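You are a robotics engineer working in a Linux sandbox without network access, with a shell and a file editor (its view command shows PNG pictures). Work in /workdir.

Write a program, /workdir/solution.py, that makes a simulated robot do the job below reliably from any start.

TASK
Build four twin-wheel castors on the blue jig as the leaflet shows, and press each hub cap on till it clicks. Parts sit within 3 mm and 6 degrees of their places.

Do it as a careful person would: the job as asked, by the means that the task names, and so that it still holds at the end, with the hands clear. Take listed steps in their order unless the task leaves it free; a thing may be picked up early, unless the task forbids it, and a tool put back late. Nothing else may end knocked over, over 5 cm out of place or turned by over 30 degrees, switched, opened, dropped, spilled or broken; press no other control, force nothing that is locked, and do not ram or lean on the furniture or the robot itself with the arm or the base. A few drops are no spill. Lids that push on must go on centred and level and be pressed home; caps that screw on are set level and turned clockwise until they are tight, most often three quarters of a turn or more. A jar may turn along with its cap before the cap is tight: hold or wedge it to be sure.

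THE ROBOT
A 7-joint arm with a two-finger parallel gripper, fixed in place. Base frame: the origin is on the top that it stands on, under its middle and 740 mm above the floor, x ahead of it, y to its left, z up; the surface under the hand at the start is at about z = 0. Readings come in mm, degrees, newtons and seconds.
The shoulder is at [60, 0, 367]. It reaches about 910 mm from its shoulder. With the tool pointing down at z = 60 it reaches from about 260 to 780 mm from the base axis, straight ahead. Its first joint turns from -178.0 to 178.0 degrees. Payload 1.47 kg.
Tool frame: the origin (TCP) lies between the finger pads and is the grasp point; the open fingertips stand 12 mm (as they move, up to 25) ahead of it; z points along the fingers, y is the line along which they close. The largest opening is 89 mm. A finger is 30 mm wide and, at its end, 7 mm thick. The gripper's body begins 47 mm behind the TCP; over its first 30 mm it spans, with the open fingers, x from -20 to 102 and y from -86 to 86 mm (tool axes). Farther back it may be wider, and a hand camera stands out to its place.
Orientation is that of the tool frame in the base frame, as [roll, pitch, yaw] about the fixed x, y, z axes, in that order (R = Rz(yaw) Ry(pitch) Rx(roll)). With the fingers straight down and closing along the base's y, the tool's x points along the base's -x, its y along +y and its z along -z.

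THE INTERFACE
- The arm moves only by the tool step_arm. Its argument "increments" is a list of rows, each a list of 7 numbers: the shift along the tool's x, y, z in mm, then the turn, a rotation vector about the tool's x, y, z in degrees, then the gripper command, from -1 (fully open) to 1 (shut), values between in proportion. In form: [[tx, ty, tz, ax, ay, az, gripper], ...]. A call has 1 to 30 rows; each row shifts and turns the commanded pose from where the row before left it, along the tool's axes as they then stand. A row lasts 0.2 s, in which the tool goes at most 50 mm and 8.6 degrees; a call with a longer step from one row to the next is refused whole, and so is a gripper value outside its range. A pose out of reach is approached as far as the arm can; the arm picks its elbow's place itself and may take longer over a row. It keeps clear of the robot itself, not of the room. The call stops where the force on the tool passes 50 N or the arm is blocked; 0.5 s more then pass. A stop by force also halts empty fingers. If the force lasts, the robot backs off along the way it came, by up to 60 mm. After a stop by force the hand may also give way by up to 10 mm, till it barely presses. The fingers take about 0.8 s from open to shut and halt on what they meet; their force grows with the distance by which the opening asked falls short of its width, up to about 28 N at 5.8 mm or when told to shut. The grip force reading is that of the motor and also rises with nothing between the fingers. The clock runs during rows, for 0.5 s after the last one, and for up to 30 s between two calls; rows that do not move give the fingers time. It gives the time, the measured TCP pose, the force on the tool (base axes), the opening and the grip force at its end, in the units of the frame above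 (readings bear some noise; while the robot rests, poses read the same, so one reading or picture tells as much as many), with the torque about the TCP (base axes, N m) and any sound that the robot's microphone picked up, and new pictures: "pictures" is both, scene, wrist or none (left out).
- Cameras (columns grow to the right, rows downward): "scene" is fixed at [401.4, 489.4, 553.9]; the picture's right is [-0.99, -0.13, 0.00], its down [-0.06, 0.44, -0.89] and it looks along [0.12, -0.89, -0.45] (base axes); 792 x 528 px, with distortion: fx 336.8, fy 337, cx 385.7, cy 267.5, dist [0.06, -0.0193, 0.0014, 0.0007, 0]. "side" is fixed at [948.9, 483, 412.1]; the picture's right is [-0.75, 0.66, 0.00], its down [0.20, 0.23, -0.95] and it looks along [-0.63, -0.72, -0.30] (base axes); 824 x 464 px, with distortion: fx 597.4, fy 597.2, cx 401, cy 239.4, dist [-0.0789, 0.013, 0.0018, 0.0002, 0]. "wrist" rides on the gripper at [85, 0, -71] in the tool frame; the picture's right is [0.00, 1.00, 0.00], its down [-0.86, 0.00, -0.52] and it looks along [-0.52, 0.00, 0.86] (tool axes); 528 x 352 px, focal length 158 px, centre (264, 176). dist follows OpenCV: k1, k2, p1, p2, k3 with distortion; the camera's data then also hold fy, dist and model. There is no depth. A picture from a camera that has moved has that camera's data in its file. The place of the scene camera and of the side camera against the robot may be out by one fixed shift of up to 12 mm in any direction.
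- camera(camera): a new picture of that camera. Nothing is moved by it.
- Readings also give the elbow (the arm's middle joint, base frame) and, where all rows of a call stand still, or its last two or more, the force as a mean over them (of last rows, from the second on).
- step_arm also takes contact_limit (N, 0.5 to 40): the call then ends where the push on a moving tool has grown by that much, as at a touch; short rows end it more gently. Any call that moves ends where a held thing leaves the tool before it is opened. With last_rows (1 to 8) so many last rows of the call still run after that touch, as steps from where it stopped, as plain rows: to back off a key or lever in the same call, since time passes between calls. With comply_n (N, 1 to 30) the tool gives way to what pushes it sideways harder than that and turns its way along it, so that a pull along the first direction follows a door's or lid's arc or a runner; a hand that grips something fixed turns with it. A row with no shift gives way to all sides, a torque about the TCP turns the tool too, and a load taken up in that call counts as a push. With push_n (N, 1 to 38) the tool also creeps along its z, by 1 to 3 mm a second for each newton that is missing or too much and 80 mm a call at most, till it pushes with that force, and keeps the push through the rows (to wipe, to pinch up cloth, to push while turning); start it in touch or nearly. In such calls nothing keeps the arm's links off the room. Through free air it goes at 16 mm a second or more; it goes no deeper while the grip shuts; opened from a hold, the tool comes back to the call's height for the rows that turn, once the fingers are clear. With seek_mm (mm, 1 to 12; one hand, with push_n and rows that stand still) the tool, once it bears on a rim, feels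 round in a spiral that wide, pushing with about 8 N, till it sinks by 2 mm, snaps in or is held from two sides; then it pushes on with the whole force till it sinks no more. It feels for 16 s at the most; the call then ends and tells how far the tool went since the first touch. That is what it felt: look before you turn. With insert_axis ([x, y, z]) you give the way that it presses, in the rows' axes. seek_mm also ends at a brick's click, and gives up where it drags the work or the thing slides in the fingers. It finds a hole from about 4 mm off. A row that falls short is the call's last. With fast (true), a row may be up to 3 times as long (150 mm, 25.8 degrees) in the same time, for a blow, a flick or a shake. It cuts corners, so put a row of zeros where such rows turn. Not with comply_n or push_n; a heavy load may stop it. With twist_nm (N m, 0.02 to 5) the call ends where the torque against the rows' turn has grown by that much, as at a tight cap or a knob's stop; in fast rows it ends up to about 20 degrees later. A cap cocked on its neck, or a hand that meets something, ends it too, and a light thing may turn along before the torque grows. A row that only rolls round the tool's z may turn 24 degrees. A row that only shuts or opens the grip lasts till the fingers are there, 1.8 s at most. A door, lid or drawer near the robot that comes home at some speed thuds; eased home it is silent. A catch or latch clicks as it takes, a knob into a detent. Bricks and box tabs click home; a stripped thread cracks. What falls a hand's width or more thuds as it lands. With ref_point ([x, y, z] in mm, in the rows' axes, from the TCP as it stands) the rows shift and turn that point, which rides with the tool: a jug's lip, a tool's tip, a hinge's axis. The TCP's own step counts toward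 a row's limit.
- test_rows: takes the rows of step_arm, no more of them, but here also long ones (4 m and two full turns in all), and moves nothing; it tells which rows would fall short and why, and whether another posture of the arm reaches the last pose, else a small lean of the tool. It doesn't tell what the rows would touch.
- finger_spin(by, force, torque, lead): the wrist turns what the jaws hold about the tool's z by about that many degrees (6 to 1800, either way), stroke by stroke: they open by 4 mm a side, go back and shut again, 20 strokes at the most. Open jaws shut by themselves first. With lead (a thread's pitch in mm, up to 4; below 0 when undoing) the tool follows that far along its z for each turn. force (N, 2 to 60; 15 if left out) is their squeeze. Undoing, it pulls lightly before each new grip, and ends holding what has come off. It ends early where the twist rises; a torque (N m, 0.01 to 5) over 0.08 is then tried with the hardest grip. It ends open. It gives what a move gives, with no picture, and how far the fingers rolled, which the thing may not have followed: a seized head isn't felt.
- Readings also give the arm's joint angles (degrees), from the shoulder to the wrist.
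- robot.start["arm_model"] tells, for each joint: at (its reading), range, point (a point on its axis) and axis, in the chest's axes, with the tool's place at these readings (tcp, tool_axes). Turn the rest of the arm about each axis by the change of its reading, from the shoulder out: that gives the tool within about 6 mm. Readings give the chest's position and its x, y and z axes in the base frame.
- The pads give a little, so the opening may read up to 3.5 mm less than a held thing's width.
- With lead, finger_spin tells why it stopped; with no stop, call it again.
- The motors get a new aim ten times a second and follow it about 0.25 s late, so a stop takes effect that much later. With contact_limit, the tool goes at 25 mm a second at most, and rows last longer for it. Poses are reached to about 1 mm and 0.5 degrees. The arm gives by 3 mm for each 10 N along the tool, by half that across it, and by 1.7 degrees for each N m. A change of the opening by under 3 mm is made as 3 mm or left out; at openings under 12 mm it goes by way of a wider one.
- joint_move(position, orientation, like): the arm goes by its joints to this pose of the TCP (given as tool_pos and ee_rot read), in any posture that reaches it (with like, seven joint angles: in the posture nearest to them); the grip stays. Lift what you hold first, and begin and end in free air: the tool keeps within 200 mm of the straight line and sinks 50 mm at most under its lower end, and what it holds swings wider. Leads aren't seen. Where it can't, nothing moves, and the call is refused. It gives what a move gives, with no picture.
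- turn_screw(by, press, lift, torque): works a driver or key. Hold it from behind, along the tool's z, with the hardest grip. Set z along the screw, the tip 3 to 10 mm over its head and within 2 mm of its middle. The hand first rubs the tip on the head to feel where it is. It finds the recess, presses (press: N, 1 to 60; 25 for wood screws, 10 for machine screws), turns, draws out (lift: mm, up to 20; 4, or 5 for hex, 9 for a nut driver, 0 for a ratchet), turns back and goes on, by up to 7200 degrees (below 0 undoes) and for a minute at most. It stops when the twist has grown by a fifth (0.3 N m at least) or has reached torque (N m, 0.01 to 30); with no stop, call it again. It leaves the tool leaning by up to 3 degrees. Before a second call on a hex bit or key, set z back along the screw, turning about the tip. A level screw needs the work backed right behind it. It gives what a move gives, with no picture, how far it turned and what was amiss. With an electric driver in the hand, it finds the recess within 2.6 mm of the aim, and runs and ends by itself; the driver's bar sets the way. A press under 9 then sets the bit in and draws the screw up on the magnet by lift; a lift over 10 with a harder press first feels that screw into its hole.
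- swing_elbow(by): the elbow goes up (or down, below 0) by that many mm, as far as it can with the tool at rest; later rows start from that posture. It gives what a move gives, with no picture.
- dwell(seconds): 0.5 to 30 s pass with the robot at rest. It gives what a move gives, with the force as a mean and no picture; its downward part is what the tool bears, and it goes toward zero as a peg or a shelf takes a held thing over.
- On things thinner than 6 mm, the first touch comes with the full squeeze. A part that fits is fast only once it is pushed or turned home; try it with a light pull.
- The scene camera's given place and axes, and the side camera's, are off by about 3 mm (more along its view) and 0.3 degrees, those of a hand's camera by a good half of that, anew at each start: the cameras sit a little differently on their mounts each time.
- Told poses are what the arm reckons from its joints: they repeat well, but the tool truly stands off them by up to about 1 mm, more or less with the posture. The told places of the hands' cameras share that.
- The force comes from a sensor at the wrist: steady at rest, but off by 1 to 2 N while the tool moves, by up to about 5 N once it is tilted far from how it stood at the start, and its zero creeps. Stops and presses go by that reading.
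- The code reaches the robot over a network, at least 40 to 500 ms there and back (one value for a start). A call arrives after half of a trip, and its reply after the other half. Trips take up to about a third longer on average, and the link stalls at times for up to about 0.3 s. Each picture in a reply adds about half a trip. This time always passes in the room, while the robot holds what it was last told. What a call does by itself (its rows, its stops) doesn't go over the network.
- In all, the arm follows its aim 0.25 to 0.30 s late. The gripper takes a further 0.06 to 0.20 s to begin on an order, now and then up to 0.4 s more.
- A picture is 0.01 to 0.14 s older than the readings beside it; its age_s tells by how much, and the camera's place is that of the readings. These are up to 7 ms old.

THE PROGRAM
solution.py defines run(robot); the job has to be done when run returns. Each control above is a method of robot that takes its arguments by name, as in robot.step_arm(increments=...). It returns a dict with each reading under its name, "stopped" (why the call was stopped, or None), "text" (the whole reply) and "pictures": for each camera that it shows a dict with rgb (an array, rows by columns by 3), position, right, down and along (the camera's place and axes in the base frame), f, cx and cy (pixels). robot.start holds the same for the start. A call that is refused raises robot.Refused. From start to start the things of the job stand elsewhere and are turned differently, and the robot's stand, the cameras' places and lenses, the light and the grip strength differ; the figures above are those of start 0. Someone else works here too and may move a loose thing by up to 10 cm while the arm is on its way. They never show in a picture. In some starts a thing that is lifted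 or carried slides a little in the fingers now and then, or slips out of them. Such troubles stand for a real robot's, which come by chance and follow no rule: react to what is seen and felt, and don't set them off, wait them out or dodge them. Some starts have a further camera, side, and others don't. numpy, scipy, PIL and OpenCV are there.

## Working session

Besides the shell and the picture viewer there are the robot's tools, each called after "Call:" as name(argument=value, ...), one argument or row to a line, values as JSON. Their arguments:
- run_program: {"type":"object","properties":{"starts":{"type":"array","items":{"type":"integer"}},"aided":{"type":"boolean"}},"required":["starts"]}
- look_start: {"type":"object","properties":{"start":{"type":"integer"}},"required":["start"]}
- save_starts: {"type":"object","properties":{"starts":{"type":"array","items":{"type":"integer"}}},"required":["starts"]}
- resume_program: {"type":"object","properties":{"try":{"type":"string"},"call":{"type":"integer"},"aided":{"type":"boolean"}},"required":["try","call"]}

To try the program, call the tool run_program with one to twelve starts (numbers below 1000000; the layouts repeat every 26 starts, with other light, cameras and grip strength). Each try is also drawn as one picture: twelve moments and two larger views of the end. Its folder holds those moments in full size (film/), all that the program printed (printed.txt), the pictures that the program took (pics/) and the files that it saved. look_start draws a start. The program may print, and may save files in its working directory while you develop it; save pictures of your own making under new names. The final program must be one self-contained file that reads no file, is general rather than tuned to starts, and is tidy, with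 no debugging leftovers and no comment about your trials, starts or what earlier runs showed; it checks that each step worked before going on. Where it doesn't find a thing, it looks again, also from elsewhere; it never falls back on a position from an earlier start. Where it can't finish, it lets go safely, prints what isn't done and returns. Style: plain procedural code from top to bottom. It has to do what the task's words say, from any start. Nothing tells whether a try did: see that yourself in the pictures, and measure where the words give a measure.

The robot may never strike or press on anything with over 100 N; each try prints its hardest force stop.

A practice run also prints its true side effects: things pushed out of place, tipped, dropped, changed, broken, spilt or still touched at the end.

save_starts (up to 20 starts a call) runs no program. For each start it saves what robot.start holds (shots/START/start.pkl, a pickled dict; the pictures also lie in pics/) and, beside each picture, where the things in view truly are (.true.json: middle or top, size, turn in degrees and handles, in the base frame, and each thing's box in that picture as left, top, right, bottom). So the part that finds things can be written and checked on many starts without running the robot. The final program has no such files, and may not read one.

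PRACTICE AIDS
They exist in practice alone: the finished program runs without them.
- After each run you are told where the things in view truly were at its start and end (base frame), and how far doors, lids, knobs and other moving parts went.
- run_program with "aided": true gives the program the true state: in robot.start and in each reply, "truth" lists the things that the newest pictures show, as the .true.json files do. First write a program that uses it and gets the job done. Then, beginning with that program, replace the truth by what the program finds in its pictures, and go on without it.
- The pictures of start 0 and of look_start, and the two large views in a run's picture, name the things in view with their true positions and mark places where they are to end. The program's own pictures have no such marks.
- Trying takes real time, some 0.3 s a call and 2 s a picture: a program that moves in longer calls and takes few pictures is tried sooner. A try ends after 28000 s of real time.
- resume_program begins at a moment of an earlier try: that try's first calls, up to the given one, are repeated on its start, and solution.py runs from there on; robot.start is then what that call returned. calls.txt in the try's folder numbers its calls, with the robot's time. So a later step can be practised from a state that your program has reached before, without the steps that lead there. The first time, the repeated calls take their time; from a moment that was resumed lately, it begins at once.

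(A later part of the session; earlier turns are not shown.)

```bash
cd /workdir/dev && cat p2_motion.py p5_grasp.py
```

```text
# ---------------------------------------------------------------- where the arm can go

def arm_at(angles):
    """Tool poses, joint points and joint axes for rows of joint angles."""
    model = world["arm"]
    link = np.tile(frame(world["chest"]), (len(angles), 1, 1))
    points, axes = [], []
    for point, axis, change in zip(model["point"], model["axis"], (angles - model["at"]).T):
        points.append(link[:, :3, :3] @ point + link[:, :3, 3])
        axes.append(link[:, :3, :3] @ axis)
        joint = frame(turn=np.outer(change, unit(axis)))
        joint[:, :3, 3] = point - joint[:, :3, :3] @ point
        link = link @ joint
    tool = frame(model["tcp"])
    tool[:3, :3] = model["tool_axes"].T
    return link @ tool, np.stack(points, axis=1), np.stack(axes, axis=1)


def polar(poses):
    """Tool poses as bearing from the base axis, radius, height, twist against the bearing and lean."""
    offset = poses[..., :2, 3] - BASE_AXIS
    bearing = heading(offset)
    upright = about("z", -bearing) @ poses @ DOWN
    twist = np.degrees(np.arctan2(upright[..., 1, 0] - upright[..., 0, 1], upright[..., 0, 0] + upright[..., 1, 1]))
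    lean = turn_of(upright @ about("z", -twist))
    return np.stack([bearing, length(offset), poses[..., 2, 3], twist, lean[..., 0], lean[..., 1]], axis=-1)


def from_polar(values):
    bearing, radius, height, twist, lean_x, lean_y = np.moveaxis(values, -1, 0)
    zero = 0 * radius
    leaning = frame(np.stack([radius, zero, height], axis=-1), np.stack([lean_x, lean_y, zero], axis=-1))
    return frame((*BASE_AXIS, 0)) @ about("z", bearing) @ leaning @ about("z", twist) @ DOWN


def postures(poses):
    """Elbow-up joint angles well inside the joints' ranges for tool poses, and by about how far each falls short."""
    values = polar(poses)
    angles = np.tile([0.0, 10, 0, 135, 0, 30, 0], (len(poses), 1))
    angles[:, 0], angles[:, 6] = values[:, 0], -values[:, 3]
    low, high = world["arm"]["range"].T + [(5, 5, 5, 35, 10, 10, 10), (-5, -5, -5, -4, -10, -10, -10)]
    ease = np.array([1, 1, 0.1, 1, 1, 1, 1])
    for _ in range(25):
        tool, points, axes = arm_at(angles)
        error = np.hstack([(poses - tool)[:, :3, 3] / 300, np.radians(turn_of(poses @ np.linalg.inv(tool)))])
        if length(error).max() < 1e-3:
            break
        effect = np.dstack([np.cross(axes, tool[:, None, :3, 3] - points) / 300, axes]) * ease[:, None]
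        pull = np.linalg.solve(effect.transpose(0, 2, 1) @ effect + 2e-4 * np.eye(6), error[..., None])
        step = np.degrees(effect @ pull)[..., 0] * ease
        angles = np.clip(angles + step * 25 / np.maximum(np.abs(step).max(axis=1, keepdims=True), 25), low, high)
    return angles, 300 * length(error) + np.maximum(np.abs(angles[:, 2]) - 24, 0)


def floors():
    """The solids that parts rest on."""
    return placed([TABLE, BOARD] + SHAPES["jig"], world["bench"])


def furniture():
    """The solids that stand round the board."""
    return placed([LEAFLET, WALL] + CLUTTER, world["bench"])


def known_parts(but=None):
    return [part for part in sum(world["stacks"], world["loose"]) if part is not but]


def solids_of(parts):
    return [solid for part in parts for solid in placed(SHAPES[part["kind"]], part["pose"])]


def obstacles():
    return STAND + floors() + furniture() + solids_of(known_parts())


def reachable(poses, slack=1.0):
    """Which tool poses the arm takes with its links clear of the room."""
    angles, shortfall = postures(poses)
    points = arm_at(angles)[1]
    shoulder, elbow, wrist, flange = points[:, 1], points[:, 3], points[:, 5], points[:, 6]
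    links = np.stack([elbow, (elbow + wrist) / 2, wrist, flange + (flange - poses[:, :3, 3]) / 2], axis=1)
    room = distance_to(floors() + furniture() + [PLATE, POST], links, 90.0).min(axis=1)
    upper_arm = np.linspace(shoulder, elbow, 5, axis=1)
    room = np.minimum(room, distance_to([POST], upper_arm, 120.0).min(axis=1) - 16)
    return (shortfall < slack) & (room > 63 - slack)


def room_for(points, poses, solids, reach):
    """Least distance from the solids of some points that ride with the tool, at each tool pose."""
    batches = np.array_split(poses, len(poses) // 40 + 1)
    return np.concatenate([distance_to(solids, carried(batch, points), reach).min(axis=-1) for batch in batches])


def room_for_hand(poses, opening, solids, reach=20.0):
    """Least distance of the hand from the solids at each tool pose; its bulky parts count as 4 mm wider."""
    fine = skin(fingers(opening), 8)
    coarse = skin(PALM + CAMERA_BODY + knuckles(opening), 14)
    return np.minimum(room_for(fine, poses, solids, reach), room_for(coarse, poses, solids, reach + 4) - 4)


def room_for_load(poses, solids, reach=20.0):
    held = world["held"]
    if held is None:
        return np.full(len(poses), reach)
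    return room_for(carried(held["pose"], skin(SHAPES[held["kind"]], 6)), poses, solids, reach)


def line(start, end, shift=40.0, turn=8.0):
    """Poses along the straight way from one pose to another, no step being longer than asked."""
    way, spin = (end - start)[:3, 3], turn_of(np.linalg.inv(start) @ end)
    count = int(np.ceil(max(length(way) / shift, length(spin) / turn, 1e-3)))
    share = np.arange(1, count + 1) / count
    return frame(np.outer(share, way)) @ start @ frame(turn=np.outer(share, spin))


def arc(start, end, shift=40.0, turn=8.0):
    """Poses along a way round the base axis on which the last joint never passes its end."""
    first, last = polar(start), polar(end)

    def poses_at(shares):
        values = first + np.outer(shares, last - first)
        values[:, 1] = 1 / ((1 - shares) / first[1] + shares / last[1])
        return from_polar(values)

    shares = np.linspace(0, 1, 101)
    poses = poses_at(shares)
    steps = np.linalg.inv(poses[:-1]) @ poses[1:]
    spent = np.cumsum([0, *np.maximum(length(steps[:, :3, 3]) / shift, length(turn_of(steps)) / turn) + 1e-9])
    return poses_at(np.interp(np.linspace(0, spent[-1], int(np.ceil(spent[-1])) + 1)[1:], spent, shares))


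def gate(pose, height, radii):
    """The pose lifted to a height and brought within a range of radii from the base axis."""
    offset = pose[:2, 3] - BASE_AXIS
    shift = unit(offset) * (np.clip(length(offset), *radii) - length(offset))
    return frame((*shift, max(0, height - pose[2, 3]))) @ pose


def is_near(start, end):
    return len(arc(start, end)) <= 3


def route(start, end, opening):
    """The two corners of the lowest clear way between two tool poses: up, across and down. None if there is none."""
    solids = obstacles()
    lowest = min(start[2, 3], end[2, 3])
    for rise, radii in itertools.product((0, 30, 60, 100, 150, 220), ((0, 2000), (270, 660), (340, 580))):
        first, last = gate(start, lowest + rise, radii), gate(end, lowest + rise, radii)
        legs = [(arc(first, last, 12.0, 5.0), 10 if is_near(first, last) else 19),
                (line(start, first, 12.0, 5.0), 2.5), (line(last, end, 12.0, 5.0), 2.5)]
        if all(min(room_for_hand(poses, opening, solids).min(), room_for_load(poses, solids).min()) > margin
               for poses, margin in legs) and reachable(np.concatenate([poses[::-3] for poses, _ in legs]), 4).all():
            return first, last
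    return None


# ---------------------------------------------------------------- moving

def take_reply(reply):
    """Notes the readings of a call that may have moved the arm."""
    world["reply"] = reply
    world["tool"] = frame(reply["tool_pos"], Rotation.from_euler("xyz", np.radians(reply["ee_rot"])).as_rotvec(True))
    world["heard"] += str(reply.get("heard", ""))


def follow(poses, **options):
    """Sends the tool through poses. Returns False if a touch that was asked for ended the move."""
    grip = float(np.clip(1 - 2 * world["opening"] / FULL_OPENING, -1, 1))
    for first in range(0, len(poses), 30):
        chain = np.array([world["aim"], *poses[first:first + 30]])
        steps = np.linalg.inv(chain[:-1]) @ chain[1:]
        rows = [[*step[:3, 3].tolist(), *turn_of(step).tolist(), grip] for step in steps]
        take_reply(world["robot"].step_arm(increments=rows, **options))
        stopped, tool = world["reply"]["stopped"], world["tool"]
        short = any("out of reach" in name for name in world["reply"]) or length((tool - chain[-1])[:3, 3]) > 22
        if stopped or short:
            world["aim"] = tool
            if "contact_limit" in options and "as much as was asked" in str(stopped):
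                return False
            raise RuntimeError(f"the arm stopped early ({stopped or 'short of its aim'})")
        world["aim"] = chain[-1]
        if length(np.subtract(world["reply"]["force"], world["rest_force"])) < 1.5:
            error = np.linalg.inv(chain[-1]) @ tool
            world["aim"] = chain[-1] @ frame(0.3 * error[:3, 3], 0.3 * turn_of(error))
    return True


def move(end, shift=40.0, **options):
    return follow(line(world["aim"], end, shift, shift / 5), **options)


def set_opening(opening):
    world["opening"] = opening
    follow([world["aim"]] * 2)


def take_posture(pose):
    """Goes by the joints to a pose in free air, since long moves by rows let the elbow drift to the side."""
    robot, turn = world["robot"], Rotation.from_matrix(pose[:3, :3]).as_euler("xyz", degrees=True)
    try:
        take_reply(robot.joint_move(position=pose[:3, 3].tolist(), orientation=turn.tolist(),
                                    like=postures(pose[None])[0][0].tolist()))
    except robot.Refused:
        follow(arc(world["aim"], pose))
        return
    world["aim"] = world["tool"]
    if world["reply"]["stopped"]:
        raise RuntimeError(f"the arm stopped early ({world['reply']['stopped']})")


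def travel(end):
    """Takes the hand and what it holds to a pose by a clear way."""
    corners = route(world["aim"], end, world["reply"]["finger_gap"])
    if corners is None:
        raise RuntimeError("no clear way")
    first, last = corners
    if length(first - world["aim"]).max() > 1:
        move(first)
    if is_near(first, last):
        follow(arc(world["aim"], last))
    else:
        for pose in arc(first, last, 150.0, 60.0):
            take_posture(pose)
    move(end)
    world["rest_force"] = np.array(world["reply"]["force"])


# ---------------------------------------------------------------- planning how to take and place a part

def opening_for(kind):
    """How wide the fingers stand as they come to a part or leave it."""
    return GRIPS[kind][0] + (8 if world["cramped"] else 14)


def grips_for(kind):
    """Tool poses in a part's frame, closing across its bore; a label for alike ones; how well the pads hold."""
    width, heights, side = GRIPS[kind]
    offsets, depths = (0, -4, 4, -8, 8, -11, 11, -13, 13), np.arange(2, 8.1, 0.75)
    height, pitch, offset, depth = grid(heights, range(-180, 180, 10), offsets, depths).T
    tip = tip_depth(width)
    grips = frame(np.outer(height, (0, 0, 1))) @ DOWN @ about("y", pitch)
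    grips = grips @ frame(np.column_stack([-offset, 0 * offset, depth - tip]))
    x, _, z = np.moveaxis(carried(np.linalg.inv(grips), grid([0], [0], np.arange(*side, 0.25))), -1, 0)
    hold = 0.25 * np.sum((np.abs(x) < 14.5) & (z < tip - 1.5), axis=1)
    label = pitch + 1000 * height * (np.abs(pitch) > 45)
    return grips, label, np.minimum(hold, 16) - 0.1 * np.abs(offset) + 0.05 * height * (hold > 12)


def tips_over_floor(poses, width):
    """Least height of the fingertips over what is under them."""
    tips = grid(np.linspace(-1, 1, 5) * FINGER_HALF_WIDTH, np.outer((-1, 1), width / 2 + np.array([0, 7, 14])).ravel(),
                [tip_depth(width)])
    tips = carried(poses, tips)
    return np.min(tips[..., 2] - floor_at(tips, 3), axis=-1)


def way_out(pick):
    """Poses by which the hand leaves a pick, or comes to it: a short way up along the pads, then straight back."""
    lifted = frame(10 * unit((0, 0, 1) - pick[..., 2:3, 1] * pick[..., :3, 1])) @ pick
    return np.stack([pick, lifted, lifted @ frame((0, 0, -18)), lifted @ frame((0, 0, -36))])


def way_up(poses, rise):
    return np.stack([raised(poses, height) for height in np.linspace(0, rise, 4)])


def cost_of_way(poses, opening, parts):
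    """For ways of a few poses each: a cost that grows with lean and tightness, infinite where one is blocked."""
    cost = np.full(poses.shape[1], np.inf)
    good = np.flatnonzero(reachable(poses[0])) if len(cost) else []
    if len(good):
        poses, solids = poses[:, good], STAND + furniture() + solids_of(parts)
        room = np.min([room_for_hand(step, opening, solids, 12) for step in poses], axis=0)
        clear = (room > (0 if world["cramped"] else 2.6)) & reachable(poses[-1])
        clear &= room_for_hand(poses[0], opening, floors(), 5) > 2
        twist, lean = polar(poses[0])[:, 3], 180 - tilt_of(poses[0])
        effort = 0.3 * lean + 0.005 * lean ** 2 + 40 / np.maximum(room, 1) + (twist / 70) ** 2
        cost[good] = np.where(clear, effort, np.inf)
    return cost


def turns_of(kind, pose):
    """The turns about a resting part's bore at which the fingers may close on it."""
    downhill = 0 if is_flat(pose) else heading(pose[2, :2])
    return about("z", BODY_YAWS if kind == "body" else downhill + np.arange(0, 360, 15))


def slant_of(poses):
    """How far from level the line is along which the fingers close."""
    return np.degrees(np.arcsin(np.minimum(np.abs(poses[..., 2, 1]), 1)))


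def can_grip(kind, poses, steepest, slant):
    """Which tool poses keep within a lean and a slant, with the fingertips off the floor."""
    usable = (slant_of(poses) < slant) & (180 - tilt_of(poses) < steepest + 1)
    usable[usable] = tips_over_floor(poses[usable], GRIPS[kind][0]) > 2.4
    return usable


def failures_like(picks):
    """How many picks that went wrong were much like each of these."""
    changes = [np.linalg.inv(failed) @ picks for failed in world["failed"]]
    return sum((length(change[:, :3, 3]) < 25) & (length(turn_of(change)) < 25) for change in changes)


def plan_transfer(part, goals, rise, steepest):
    """The best grip (tool pose in the part's frame) and pose that bring a part to one of some goals, or None.

    The hand comes down to the goal from a height of rise, leaning by no more than steepest.
    """
    kind, opening = part["kind"], opening_for(part["kind"])
    grips, label, hold = grips_for(kind)
    turns = turns_of(kind, part["pose"])
    picks = part["pose"] @ turns[:, None] @ grips
    possible = np.array([can_grip(kind, poses, 72, 33) for poses in picks]) & (hold >= 3.3)
    ends = np.concatenate([goal @ turns_of(kind, goal) for goal in goals])
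    can_place = np.zeros((len(ends), len(grips)), bool)
    wanted = possible.any(axis=0)
    can_place[:, wanted] = [can_grip(kind, end @ grips[wanted], steepest, 11.5) for end in ends]
    possible &= can_place.any(axis=0)
    options = [(row, np.argmax(hold * choice)) for row in range(len(turns)) for value in np.unique(label)
               if (choice := possible[row] & (label == value)).any()]
    if not options:
        return None
    rows, columns = np.transpose(options)
    costs = cost_of_way(way_out(picks[rows, columns]), opening, known_parts())
    costs += 80 / hold[columns] + 20 * failures_like(picks[rows, columns]) + 0.03 * slant_of(picks[rows, columns]) ** 2
    best, plan, place_costs = np.inf, None, {}
    for cost, row, column in sorted(zip(costs, rows, columns)):
        if cost + 3 >= best:
            break
        if column not in place_costs:
            place_costs[column] = np.full(len(ends), np.inf)
            ways = way_up(ends[can_place[:, column]] @ grips[column], rise)
            place_costs[column][can_place[:, column]] = cost_of_way(ways, opening, known_parts(part))
        fitting = (np.arange(len(ends)) % len(turns) == row) | (kind != "body")
        totals = np.where(fitting, cost + place_costs[column], np.inf)
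        if totals.min() < best and route(world["aim"], way_out(picks[row, column])[-1], opening):
            best, goal = totals.min(), ends[totals.argmin()] @ np.linalg.inv(turns[row])
            plan = {"part": part, "grip": turns[row] @ grips[column], "goal": goal, "cost": best}
    return plan


def seat_of(place, level):
    """Pose of the part at a level of the stack on one of the jig's pockets, in line with the pin if that is in."""
    pocket, stack = POCKETS[place], world["stacks"][place]
    seat = world["bench"] @ frame((*pocket[:2], SEATS[level]), (0, 0, 0 if pocket[0] > 0 else 180))
    if stack and level:
        seat[:2, 3] = stack[0]["pose"][:2, 3]
    return seat


def free_places(part):
    """A few level places in easy reach, roomy and not far from a part, where it can be set down."""
    spots = carried(world["bench"], grid(np.arange(-280, 101, 20), np.arange(-500, 501, 20), [0]))
    spots[:, 2] = floor_at(spots)
    level = np.ptp(floor_at(spots[:, None] + 45 * circle(20, 5)), axis=1) == 0
    solids = STAND + furniture() + floors()[2:] + solids_of(known_parts(part))
    room = np.minimum(distance_to(solids, spots + (0, 0, 12), 110.0), distance_to(solids, spots + (0, 0, 70), 110.0))
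    radius = length(spots[:, :2] - BASE_AXIS)
    merit = room - 0.1 * length(spots - part["pose"][:3, 3]) - 0.15 * np.abs(radius - 450)
    merit[~level | (room < 45) | (radius < 260) | (radius > 620)] = -np.inf
    places = []
    while len(places) < 5 and merit.max() > -np.inf:
        places.append(spots[merit.argmax()])
        merit[length(spots - places[-1]) < 100] = -np.inf
    return places


def standing_goals(kind, spot):
    """Poses from which a part comes to stand on a spot: upright, or aslant on its rim or stem so that it tips there."""
    turns, square = frame(spot) @ about("z", np.arange(0, 360, 45)), about("z", -BODY_YAWS[0])
    pivot = frame((carried(square, skin(SHAPES[kind], 3))[:, 0].max(), 0, 0))
    aslant = turns @ pivot @ about("y", TIPPING_FROM[kind]) @ np.linalg.inv(pivot) @ square
    return list(turns if kind == "body" else turns[:1]) + [settled(kind, pose) for pose in aslant]


def lying_goals(kind, spot):
    """Poses on or just over a spot in which a part lies with its top toward the robot, to be stood up next."""
    if kind == "body":
        return []
    poses = resting_poses(kind, spot, "lying")[0]
    poses = poses[np.argsort(poses[:, :2, 2] @ (spot[:2] - BASE_AXIS))[[0, 7, 8]]]
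    variants = grid((0, 10), (0, 6)) if kind == "cap" else [(0, 0)]
    return [raised(settled(kind, pose @ about("y", tilt)), drop) for pose in poses for tilt, drop in variants]


def overturned_goals(kind, spot):
    """Poses in which a part stays overturned on a spot, turned so that the hand has room to come from the side."""
    bearing = heading(spot[:2] - BASE_AXIS)
    return [settled(kind, frame(spot, (0, 0, bearing + turn)) @ DOWN) for turn in (40, 100)]


def plan_staging(part):
    """A plan that sets an awkward part down where it is easier to take: upright if it can, else as near to it."""
    kind, pose, places = part["kind"], part["pose"], free_places(part)
    for goals_at in [standing_goals, lying_goals] + [overturned_goals] * bool(tilt_of(pose) > 135):
        goals = [goal for spot in places for goal in goals_at(kind, spot)
                 if length((goal - pose)[:3, 3]) > 60 or goal[:3, 2] @ pose[:3, 2] < 0.8]
        plan = plan_transfer(part, goals, 40, 66) if goals else None
        if plan is not None:
            return dict(plan, spot=min(places, key=lambda spot: length(spot - plan["goal"][:3, 3])))
    return None


def can_take_beside(part, stacks):
    """Whether a loose part could be taken if the stacks were as given and no other part lay about."""
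    known = {"stacks": world["stacks"], "loose": world["loose"]}
    world.update(stacks=stacks, loose=[part])
    plan = plan_staging(part)
    world.update(known)
    return plan is not None


def gets_shut_in(part):
    """Whether a loose part near the jig can be taken now, but no longer at the last step that needs its kind."""
    steps = STEPS[:len(STEPS) - STEPS[::-1].index(part["kind"])]
    grown = [[{"kind": kind, "pose": seat_of(place, level)} for level, kind in enumerate(steps)]
             for place in range(len(POCKETS))]
    near = length((part["pose"] - world["bench"])[:2, 3]) < JIG_HALF + 120
    return near and not can_take_beside(part, grown) and can_take_beside(part, world["stacks"])
```

```bash
cd /workdir/dev && cat p3_vision.py; cat rl.py t_find.py
```

```text
# ---------------------------------------------------------------- pictures

def edge_field(light):
    """Twice the direction of each pixel's edge, as a vector that is about 1 long where the edge is clear."""
    across, down = cv2.Scharr(light, -1, 1, 0) / 32, cv2.Scharr(light, -1, 0, 1) / 32
    field = np.dstack([(across ** 2 - down ** 2).sum(axis=2), 2 * (across * down).sum(axis=2)])
    return field / ((across ** 2 + down ** 2).sum(axis=2) + 0.05 ** 2)[..., None]


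def make_view(picture):
    """A picture with its camera's pose and its edge field."""
    pose = frame(picture["position"])
    left, _, right = np.linalg.svd(np.array([picture["right"], picture["down"], picture["along"]], float).T)
    pose[:3, :3] = left @ right
    image = picture["rgb"].astype(np.float32)
    return {"pose": pose, "image": image, "field": edge_field(np.log(cv2.GaussianBlur(image, (0, 0), 0.6) + 15)),
            "focal": np.array([picture["f"], picture.get("fy", picture["f"])]), "hand": [],
            "centre": np.array([picture["cx"], picture["cy"]]), "dist": picture.get("dist", np.zeros(5))}


def look():
    """A view from the hand's camera, with its mount corrected and the hand's own parts noted."""
    view = make_view(world["robot"].camera(camera="wrist")["pictures"]["wrist"])
    view["pose"] = view["pose"] @ world["camera_fix"]
    opening = world["reply"]["finger_gap"]
    view["hand"] = placed(PALM + fingers(opening) + knuckles(opening), world["tool"])
    return view


def project(view, points):
    local = within(view["pose"], points)
    x, y = np.moveaxis(local[..., :2] / np.maximum(local[..., 2:], 1e-3), -1, 0)
    if np.any(view["dist"]):
        k1, k2, p1, p2, k3 = view["dist"]
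        r = np.minimum(x * x + y * y, 3)
        gain = 1 + r * (k1 + r * (k2 + r * k3))
        x, y = x * gain + 2 * p1 * x * y + p2 * (r + 2 * x * x), y * gain + 2 * p2 * x * y + p1 * (r + 2 * y * y)
    return np.stack([x, y], axis=-1) * view["focal"] + view["centre"] - 0.5


def in_picture(view, pixels, border=3):
    return ((pixels > border) & (pixels < np.array(view["image"].shape[1::-1]) - 1 - border)).all(axis=-1)


def sample(image, pixels):
    pixels = np.clip(pixels, -10, 5000).astype(np.float32)
    flat = pixels.reshape(-1, pixels.shape[-2], 2)
    return cv2.remap(image, flat, None, cv2.INTER_LINEAR).reshape(pixels.shape[:-1] + image.shape[2:])


def outline(kind, eye):
    """Points and directions of the edges that a shape shows to an eye, all in the shape's own frame."""
    points, tangents, up = [], [], np.array([0.0, 0, 1])
    for solid in SHAPES[kind]:
        half, fillet, spot = solid["half"], solid["fillet"], within(solid["pose"], eye)
        edges = []
        if solid["round"]:
            outward = circle(half[0], 3)
            along = np.cross(up, outward)
            for end in (-1, 1):
                core = outward * (half[0] - fillet) + end * up * (half[2] - fillet)
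                normal = unit(np.cross(along, spot - core))
                normal *= np.sign(np.sum(normal * outward, axis=1))[:, None]
                keep = (end * normal[:, 2] > 0) | (fillet == 0)
                edges.append(((core + fillet * normal)[keep], along[keep]))
            opening = np.degrees(np.arccos(half[0] / max(length(spot[:2]), half[0])))
            heights = np.arange(fillet + 1.5 - half[2], half[2] - fillet, 3) if opening else np.zeros(0)
            for angle in np.radians(heading(spot) + np.array([-opening, opening])):
                side = half * (np.cos(angle), np.sin(angle), 0) + np.outer(heights, up)
                edges.append((side, np.broadcast_to(up, side.shape)))
        else:
            for turn in about("z", np.arange(0, 360, 90))[:, :3, :3]:
                rim = grid(np.arange(4 - half[0], half[0], 6), [half[1]], [half[2]])
                edges.append((rim @ turn.T, np.broadcast_to(turn[:, 0], rim.shape)))
        for edge, along in edges:
            points.append(carried(solid["pose"], edge))
            tangents.append(along @ solid["pose"][:3, :3].T)
    for centre, radius in MARKS[kind]:
        outward = circle(radius, 3)
        points.append(outward * radius + centre)
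        tangents.append(np.cross(up, outward))
    points, tangents = np.vstack(points), np.vstack(tangents)
    seen = ~hidden_by(SHAPES[kind], eye, points)
    return points[seen], tangents[seen]


def expected_edges(kind, pose, view, blockers):
    """The edges of a shape that a view should show: points, their pixels and the pixels' normals."""
    eye = view["pose"][:3, 3]
    points, tangents = outline(kind, within(pose, eye))
    points, tangents = carried(pose, points), tangents @ pose[:3, :3].T
    pixels = project(view, points)
    normals = unit(project(view, points + 0.2 * tangents) - pixels)[:, ::-1] * (1, -1)
    seen = np.flatnonzero(in_picture(view, pixels) & ~hidden_by(view["hand"] + blockers, eye, points))
    seen = seen[np.unique(np.floor(pixels[seen] / 2) @ (1, 1000), return_index=True)[1]]
    return points[seen], pixels[seen], normals[seen]


def agreement(kind, pose, views, blockers, shifts=np.zeros((1, 3))):
    """How many expected edge points the views bear out, at each of some shifts of the pose, and of how many."""
    total, count = np.zeros(len(shifts)), 0
    for view in views:
        points, _, normals = expected_edges(kind, pose, view, blockers)
        if len(points):
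            field = sample(view["field"], project(view, points + shifts[:, None]))
            double = np.column_stack([normals[:, 0] ** 2 - normals[:, 1] ** 2, 2 * normals[:, 0] * normals[:, 1]])
            total += np.sum(field * double, axis=(1, 2))
            count += len(points)
    return total, count


def match(kind, pose, views, blockers):
    """How well the views agree with a shape at a pose, from about 0 to 1."""
    total, count = agreement(kind, pose, views, blockers)
    return total[0] / (count + 8)


def edge_misses(kind, pose, view, blockers, reach):
    """For each expected edge point: how it moves its pixel, how far off the picture's edge lies, a weight."""
    points, pixels, normals = expected_edges(kind, pose, view, blockers)
    if not len(points):
        return points, points, np.zeros(0), np.zeros(0)
    offsets = np.arange(-reach, reach + 0.01, 0.25)
    sideways = normals[:, None, ::-1] * (1, -1)
    probes = pixels[:, None] + np.arange(-reach - 0.75, reach + 0.76, 0.25)[:, None] * normals[:, None]
    colours = sum(sample(view["image"], probes + side * sideways) for side in (-1, 0, 1)) / 3
    contrast = length(colours[:, 6:] - colours[:, :-6])
    peak = (contrast >= np.roll(contrast, 1, axis=1)) & (contrast >= np.roll(contrast, -1, axis=1))
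    peak[:, [0, -1]] = False
    merit = peak * contrast * np.exp(-0.5 * (1.5 * offsets / reach) ** 2)
    best, rows = np.clip(merit.argmax(axis=1), 1, len(offsets) - 2), np.arange(len(points))
    before, top, after = (contrast[rows, best + step] for step in (-1, 0, 1))
    miss = offsets[best] + 0.25 * np.clip((after - before) / np.maximum(4 * top - 2 * (before + after), 1e-6), -1, 1)
    strength = (top / (colours.mean(axis=(1, 2)) + 15)) ** 2
    weight = peak.any(axis=1) * strength / (strength + 0.15 ** 2) / (1 + (3 * miss / reach) ** 2)
    lever = np.stack([np.sum((project(view, points + 0.1 * axis) - pixels) * normals, axis=1) / 0.1
                      for axis in np.eye(3)], axis=1)
    return points, lever, miss, weight


def effect_of_nudge(pivot, points, lever):
    """How shifts and turns along the pivot's axes move edge pixels."""
    return np.hstack([lever @ pivot[:3, :3], np.radians(np.cross(points - pivot[:3, 3], lever) @ pivot[:3, :3])])


def refine(kind, pose, views, blockers, spread, axes=np.eye(4), reaches=(3, 2.5, 2, 1.5, 1.5, 1.5)):
    """Fits a shape's pose to the views' edges; spread tells how far it may shift and turn along the axes."""
    pivot = axes.copy()
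    pivot[:3, 3] = middle_of(kind, pose)
    rest, change = np.linalg.inv(pivot) @ pose, np.zeros(6)
    stiffness = 1 / np.square(np.maximum(spread, 1e-4))
    for reach in reaches:
        normal, pull = np.diag(stiffness), -stiffness * change
        for view in views:
            points, lever, miss, weight = edge_misses(kind, pose, view, blockers, reach)
            effect = effect_of_nudge(pivot @ frame(change[:3]), points, lever)
            normal, pull = normal + (effect.T * weight) @ effect, pull + (effect.T * weight) @ miss
        change = change + np.linalg.solve(normal, pull)
        pose = pivot @ frame(change[:3], change[3:]) @ rest
    return pose


def best_match(kind, poses, views, blockers, shifts=np.zeros((1, 3))):
    """Of some poses, each tried at all the shifts, the one that explains most: its evidence and the pose."""
    evidence = np.array([total - 0.25 * count for total, count in
                         (agreement(kind, pose, views, blockers, shifts) for pose in poses)])
    which, shift = np.unravel_index(evidence.argmax(), evidence.shape)
    return evidence.max(), frame(shifts[shift]) @ poses[which]


def level_shifts(reach, step):
    steps = np.arange(-int(reach / step), int(reach / step) + 1) * step
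    return grid(steps, steps, [0])


def look_at(target, distance, side=None, twists=range(-150, 151, 30)):
    """A list with one view of a point from about that far, taken with the hand above all parts; empty if there is none.

    The camera looks from above, or aslant from a side, which is an angle against the way out from the base.
    """
    twist, pitch, angle, farther = grid(twists, (-30, -15, 0, 15, 30, 45), (15, 25, 35), (0, 30)).T
    bearing = heading(target[:2] - BASE_AXIS)
    poses = about("z", bearing + twist) @ DOWN @ about("y", pitch)
    sight = (poses @ about("y", -angle))[:, :3, 2]
    eyes = target - (distance + farther)[:, None] * sight
    poses[:, :3, 3] = eyes - poses[:, :3, :3] @ CAMERA_MOUNT[:3, 3]
    wanted = (np.eye(4) if side is None else about("z", bearing + side) @ about("y", 35))[:3, 2]
    change = np.abs(polar(poses)[:, 3] - polar(world["aim"])[3])
    cost = 57 * length(sight + wanted) + 0.3 * (np.abs(pitch) + angle + farther) + 0.05 * change
    good = reachable(poses) & (room_for_hand(poses, FULL_OPENING, obstacles() + [PART_ZONE]) > 13)
    for index in np.argsort(cost):
        if good[index] and not hidden_by(STAND + furniture(), eyes[index], target[None])[0] \
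                and route(world["aim"], poses[index], world["reply"]["finger_gap"]):
            travel(poses[index])
            return [look()]
    return []


# ---------------------------------------------------------------- finding the jig

def rough_bench(views):
    """The bench frame from where the views show a blue square amid a wooden board, or None."""
    step, size = 5, 400
    spots = np.dstack([*np.meshgrid(*[(np.arange(size) - size / 2) * step] * 2), np.full((size, size), 17.0)])
    votes, seen = np.zeros((size, size, 2), np.float32), np.zeros((size, size, 1), np.float32)
    for view in views:
        pixels = project(view, spots)
        visible = in_picture(view, pixels) & (length(spots[..., :2]) < 900)
        red, green, blue = np.moveaxis(np.log(sample(view["image"], pixels) + 10), -1, 0)
        if visible.any():
            warmth = red - blue - np.median((red - blue)[visible])
            teal = green - blue - np.median((green - blue)[visible]) > -0.1
            votes += np.dstack([(warmth < -0.35) & ~teal, (warmth > 0.25) & (warmth < 1.0)]) * visible[..., None]
            seen += visible[..., None]
    votes /= np.maximum(seen, 1)
    best, bench = 0.12, None
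    for yaw in range(0, 180, 3):
        turned = cv2.warpAffine(votes, cv2.getRotationMatrix2D((size / 2, size / 2), yaw, 1), (size, size))
        blue = cv2.blur(turned[..., 0], (int(2 * JIG_HALF / step) + 1,) * 2)
        score = blue * cv2.blur(turned[..., 1], tuple(int(2 * half / step) + 1 for half in BOARD_HALF))
        if score.max() > best:
            best, bench = score.max(), about("z", yaw) @ frame((*spots.reshape(-1, 3)[score.argmax(), :2], 0))
    if bench is not None and bench[:2, 0] @ (bench[:2, 3] - BASE_AXIS) < 0:
        bench = bench @ about("z", 180)
    return bench


def calibrate(views):
    """Fits the jig's place together with the small error in the mount of the hand's camera, by the pockets."""
    stiffness = 1 / np.square([5, 5, 1e-4, 1e-4, 1e-4, 2, 1.5, 1.5, 2, 0.15, 0.15, 0.15])
    bench, fix = world["bench"], world["camera_fix"]
    told = [view["pose"] @ np.linalg.inv(fix) for view in views]
    change = np.concatenate([np.zeros(6), fix[:3, 3], turn_of(fix)])
    for reach in (3, 3, 2, 1.5, 1.5, 1.5):
        normal, pull = np.diag(stiffness), -stiffness * change
        for view, pocket in itertools.product(views, world["bench"] @ frame(POCKETS)):
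            if sharpness(view, carried(pocket, 14 * circle(1, 1))).min() > 0.2:
                points, lever, miss, weight = edge_misses("pocket", pocket, view, [], reach)
                of_jig, of_camera = (effect_of_nudge(pivot, points, lever) for pivot in (bench, view["pose"]))
                effect = np.hstack([of_jig, -of_camera])
                normal, pull = normal + 0.5 * (effect.T * weight) @ effect, pull + 0.5 * (effect.T * weight) @ miss
        change = change + np.linalg.solve(normal, pull)
        world["bench"], world["camera_fix"] = bench @ frame(change[:3], change[3:6]), frame(change[6:9], change[9:])
        for view, pose in zip(views, told):
            view["pose"] = pose @ world["camera_fix"]


def find_jig():
    """Locates the jig and calibrates the hand's camera on it. Returns the views that were taken."""
    views = [make_view(picture) for picture in world["robot"].start["pictures"].values()]
    move(gate(world["aim"], 360, (330, 420)))
    for bearing in (None, 0, -50, 50, -100, 100):
        if bearing is not None:
            take_posture(from_polar(np.array([bearing, 380, 360, 0, 0, 0])))
            views.append(look())
        bench = rough_bench(views)
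        if bench is None:
            continue
        world["bench"], middle = bench, bench[:3, 3] + (0, 0, JIG_TOP)
        take_posture(from_polar(np.array([heading(middle[:2] - BASE_AXIS), 380, 360, 0, 0, 0])))
        close = [view for twist in (-90, 0, 90) for view in look_at(middle, 240, None, (twist - 30, twist, twist + 30))]
        turned = bench @ about("z", np.arange(-6, 6.1, 1))
        bench = best_match("jig", turned, close, STAND, level_shifts(30, 2))[1]
        world["bench"] = refine("jig", bench, close, STAND, (5, 5, 0, 0, 0, 2))
        if match("jig", world["bench"], close, STAND) > 0.45:
            calibrate(close)
            return close
        del world["bench"]
        views += close
    raise RuntimeError("the jig was not found")


def survey_views(rows, ends):
    """Views from above of the board and the table round it, in rows along the board."""
    targets = carried(world["bench"], grid(rows, np.linspace(-ends, ends, 6), [BOARD_TOP]))
    targets = targets[np.argsort(heading(targets[:, :2] - BASE_AXIS))]
    return [view for target in targets for view in look_at(gate(frame(target), 0, (150, 740))[:3, 3], 230)]


def begin(robot):
    start = robot.start
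    world.clear()
    world.update(robot=robot, arm={key: np.array(value) for key, value in start["arm_model"].items()},
                 chest=start["chest position"], camera_fix=np.eye(4), opening=FULL_OPENING, held=None, heard="",
                 loose=[], failed=[], stacks=[[] for _ in POCKETS], rest_force=np.zeros(3), cramped=False)
    take_reply(start)
    world["aim"] = world["tool"]
import pickle, numpy as np, castor as C
from castor import *
np.set_printoptions(suppress=True,linewidth=200)
class R: pass
def load(run):
    d=pickle.load(open(f'/workdir/runs/{run}/dev.pkl','rb')); r=R(); r.start=d['start']; begin(r)
    world['bench']=d['bench']; world['camera_fix']=d['fix']; return d
def view(d,i):
    r=d['raw'][i]; v=make_view(r['pic']); v['pose']=v['pose']@d['fix']; v['hand']=placed(PALM+fingers(r['gap'])+knuckles(r['gap']),r['tool']); return v
from castor import *
import data, geo, sys, time, pickle
from multiprocessing import Pool
cv2.setNumThreads(1)
N={'axle pin':'pin','orange wheel':'wheel','castor body':'body'}
def one(s):
    views=data.setup(s); t=time.time(); D=find_parts(views); world["rejected"]=D; T=geo.truth(s)
    o=f'{s:2d} {time.time()-t:4.1f}s '
    for k in ('wheel','body','pin','cap'):
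        P=[p for p in world['loose'] if p['kind']==k]; tt=np.array([t['centre'] for t in T if N.get(t['name'])==k])
        e=[length(tt-(carried(p['pose'],(15,0,9))[0] if k=='body' else middle_of(k,p['pose']))).min() for p in P] if len(tt) else [0]
        rej=[p['score'] for p in world.get('rejected',[]) if p['kind']==k and is_free(middle_of(k,p['pose']))]
        o+=f"| {k} {len(P)} min {min([p['score'] for p in P]+[1]):.2f} rej {max(rej+[0]):.2f} e {max(e+[0]):.1f} "+''.join(f"t{tilt_of(p['pose']):.0f} " for p in P if tilt_of(p['pose'])>1)
    pickle.dump([(p['kind'],p['pose'],p['score']) for p in world['loose']],open(f'/tmp/found{s}.pkl','wb'))
    return o
if __name__=='__main__':
    with Pool(2) as p:
        for o in p.imap(one,list(map(int,sys.argv[1:])) or range(26)): print(o,flush=True)
```

```bash
cd /workdir/dev && cp bak/final_037.py ../solution.py && ls bak && cat pv.py wrapper.py devrun.py && time OMP_NUM_THREADS=1 python3 t_nov.py
```

```text
c6
c7
c8
final_024.py
final_037.py
final_040.py
p1_geometry.py
p2_motion.py
p3_vision.py
p4_parts.py
p5_grasp.py
p6_work.py
solution_before_c8.py
from rl import *
import json
def pview(run,n,gap=88.8):
    j=json.load(open(f'/workdir/runs/{run}/pics/{n:03d}_wrist.json')); j['rgb']=cv2.imread(f'/workdir/runs/{run}/pics/{n:03d}_wrist.png')[...,::-1].copy()
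    v=make_view(j); a=np.array(j['along']); d=np.array(j['down']); z=0.857*a-0.515*d; x=-0.515*a-0.857*d
    T=frame(np.array(j['position'])-85*x+71*z); T[:3,:3]=np.column_stack([x,np.cross(z,x),z])
    v['pose']=v['pose']@world['camera_fix']; v['hand']=placed(PALM+fingers(gap)+knuckles(gap),T); return v
def scene(s,height=0):
    d=pickle.load(open(f'/workdir/dev/scenes/{s}.pkl','rb')); r=R(); r.start=d['start']; begin(r); world['bench']=d['bench']; world['loose']=d['loose']
    world['aim']=from_polar(np.array([0,400,300,0,0,0.]))
    world['stacks']=[[{'kind':k,'pose':seat_of(pl,l)} for l,k in enumerate(STEPS[:height])] for pl in range(4)]
import sys
sys.path.insert(0,'/workdir/dev')
import devrun
def run(robot): devrun.go(robot)
import pickle, time, traceback, numpy as np, cv2
import castor as C, show, tile
np.set_printoptions(suppress=True, linewidth=200)
NAMES={'pin':'axle pin','wheel':'orange wheel','body':'castor body'}
def go(robot, main=None):
    raw=[]; log=[]; crops=[]; names=[]; out=open('log.txt','w'); rep=open('replies.txt','w'); known=set(robot.start)|{'stopped','text','pictures',"joints allow a turn about the tool's z of"}
    count=[0]
    class Cap(BaseException): pass
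    def tick():
        count[0]+=1
        if count[0]>4200 or time.time()-T0>5000: raise Cap()
    T0=time.time()
    class W:
        start=robot.start; Refused=robot.Refused
        def __getattr__(s,n): return getattr(robot,n)
        def step_arm(s,**k):
            tick()
            try: r=robot.step_arm(**k)
            except Exception as e:
                print('REFUSED',e,file=rep,flush=True); raise
            print(f"{r['time']:6.1f} rows",len(k['increments']),{a:b for a,b in k.items() if a!='increments'},'pos',r['tool_pos'],'F',r['force'],'gap',r['finger_gap'],'J',r['joint angles'],'stop',r['stopped'],{a:b for a,b in r.items() if a not in known},file=rep,flush=True); return r
        def joint_move(s,**k):
            tick()
            try: r=robot.joint_move(**k)
            except Exception as e:
                print('REFUSED joint',e,file=rep,flush=True); print('REFUSED joint',e,file=out,flush=True); raise
            print(f"{r['time']:6.1f} joint",'pos',r['tool_pos'],'F',r['force'],'J',r['joint angles'],'off',np.round(np.array(r['joint angles'])-k['like'])[:3],'stop',r['stopped'],{a:b for a,b in r.items() if a not in known},file=rep,flush=True); return r
        def camera(s,**k):
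            r=robot.camera(**k); raw.append(dict(pic=r['pictures']['wrist'],tool=C.world['tool'].copy(),gap=C.world['reply']['finger_gap'],truth=r.get('truth'),held=None if C.world['held'] is None else dict(C.world['held']))); return r
    def note(*w,view=None,fit=None):
        t=C.world['reply']['time']
        extra=''
        if view is not None and raw[-1]['truth'] and fit[0] in NAMES:
            T=[np.array(x['centre']) for x in raw[-1]['truth'] if x['name']==NAMES[fit[0]]]
            m=C.carried(fit[1],(15.1,-0.7,9))[0] if fit[0]=='body' else C.middle_of(*fit)
            if T:
                d=min((x-m for x in T),key=C.length); extra='| true-est',(d@C.about('z',C.heading(C.world['tool'][:3,1])-90)[:3,:3]).round(1).tolist()
        print(f'{t:6.1f} v{len(raw)-1}',*w,*extra,file=out,flush=True)
        if view is not None:
            log.append((len(raw)-1,w[0],fit,[dict(p) for p in sum(C.world['stacks'],C.world['loose'])]))
            crops.append(show.crop(view,C.middle_of(*fit),[fit],half=45,size=200)); names.append(f'v{len(raw)-1} {w[0]}')
    C.note=note
    insp=C.inspected
    def inspected(d):
        n=len(raw); p=insp(d); log.append(((n,len(raw)),'insp',dict(d),dict(p)))
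        note('insp',d['kind'],round(d.get('score',0),2),'->',p['kind'],round(p['score'],2),'tilt',C.tilt_of(p['pose']).round(),C.within(C.world['bench'],C.middle_of(p['kind'],p['pose'])).round()); return p
    C.inspected=inspected
    ts=C.take_stock; stocks=[]
    def take_stock(*a):
        r=ts(*a); stocks.append((len(raw),[dict(p) for p in C.world['loose']])); note('STOCK lacking',[C.lacking(k) for k in C.GRIPS],'fix',C.world['camera_fix'][:3,3].round(1)); return r
    C.take_stock=take_stock
    t=time.process_time()
    try: (main or C.run)(W())
    except (Exception,Cap):
        print(traceback.format_exc(),file=out); print(traceback.format_exc()[-500:])
    finally:
        print('stacks',[len(s) for s in C.world['stacks']],'cpu',round(time.process_time()-t),'views',len(raw),'calls',count[0])
        pickle.dump(dict(raw=raw,bench=C.world.get('bench'),fix=C.world['camera_fix'],start=dict(robot.start),stocks=stocks,log=log,stacks=C.world['stacks']),open('dev.pkl','wb'))
        if crops: tile.tile(crops,names,8,out='crops.png')
041_start100 [0, 1, 2, 3, 4, 5, 6, 7, 8, 9, 10, 11, 12, 13, 14] 20 0 10.834807395935059
041_start100 [97, 98, 99, 100, 101, 102, 103, 104, 105, 106, 107, 108, 115, 116, 117, 118, 119, 120, 121, 122, 123, 124, 125] 16 3 14.078684329986572
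041_start104 [0, 1, 2, 3, 4, 5, 6, 7, 8, 9, 10, 11, 12, 13, 14] 20 0 9.337484359741211
041_start104 [154, 155, 156, 157, 158, 159, 160, 161, 162, 163, 164, 165, 175, 176, 177, 178, 179, 180, 181, 182, 183, 184, 185] 16 3 14.887614488601685
041_start114 [0, 1, 2, 3, 4, 5, 6, 7, 8, 9, 10, 11, 12, 13, 14] 20 0 8.821786403656006
041_start114 [254, 255, 256, 257, 258, 259, 260, 261, 262, 263, 264, 265, 287, 288, 289, 290, 291, 292, 293, 294, 295, 296, 297] 17 2 13.523873567581177
real	1m13.378s
user	1m10.461s
sys	0m1.875s
```

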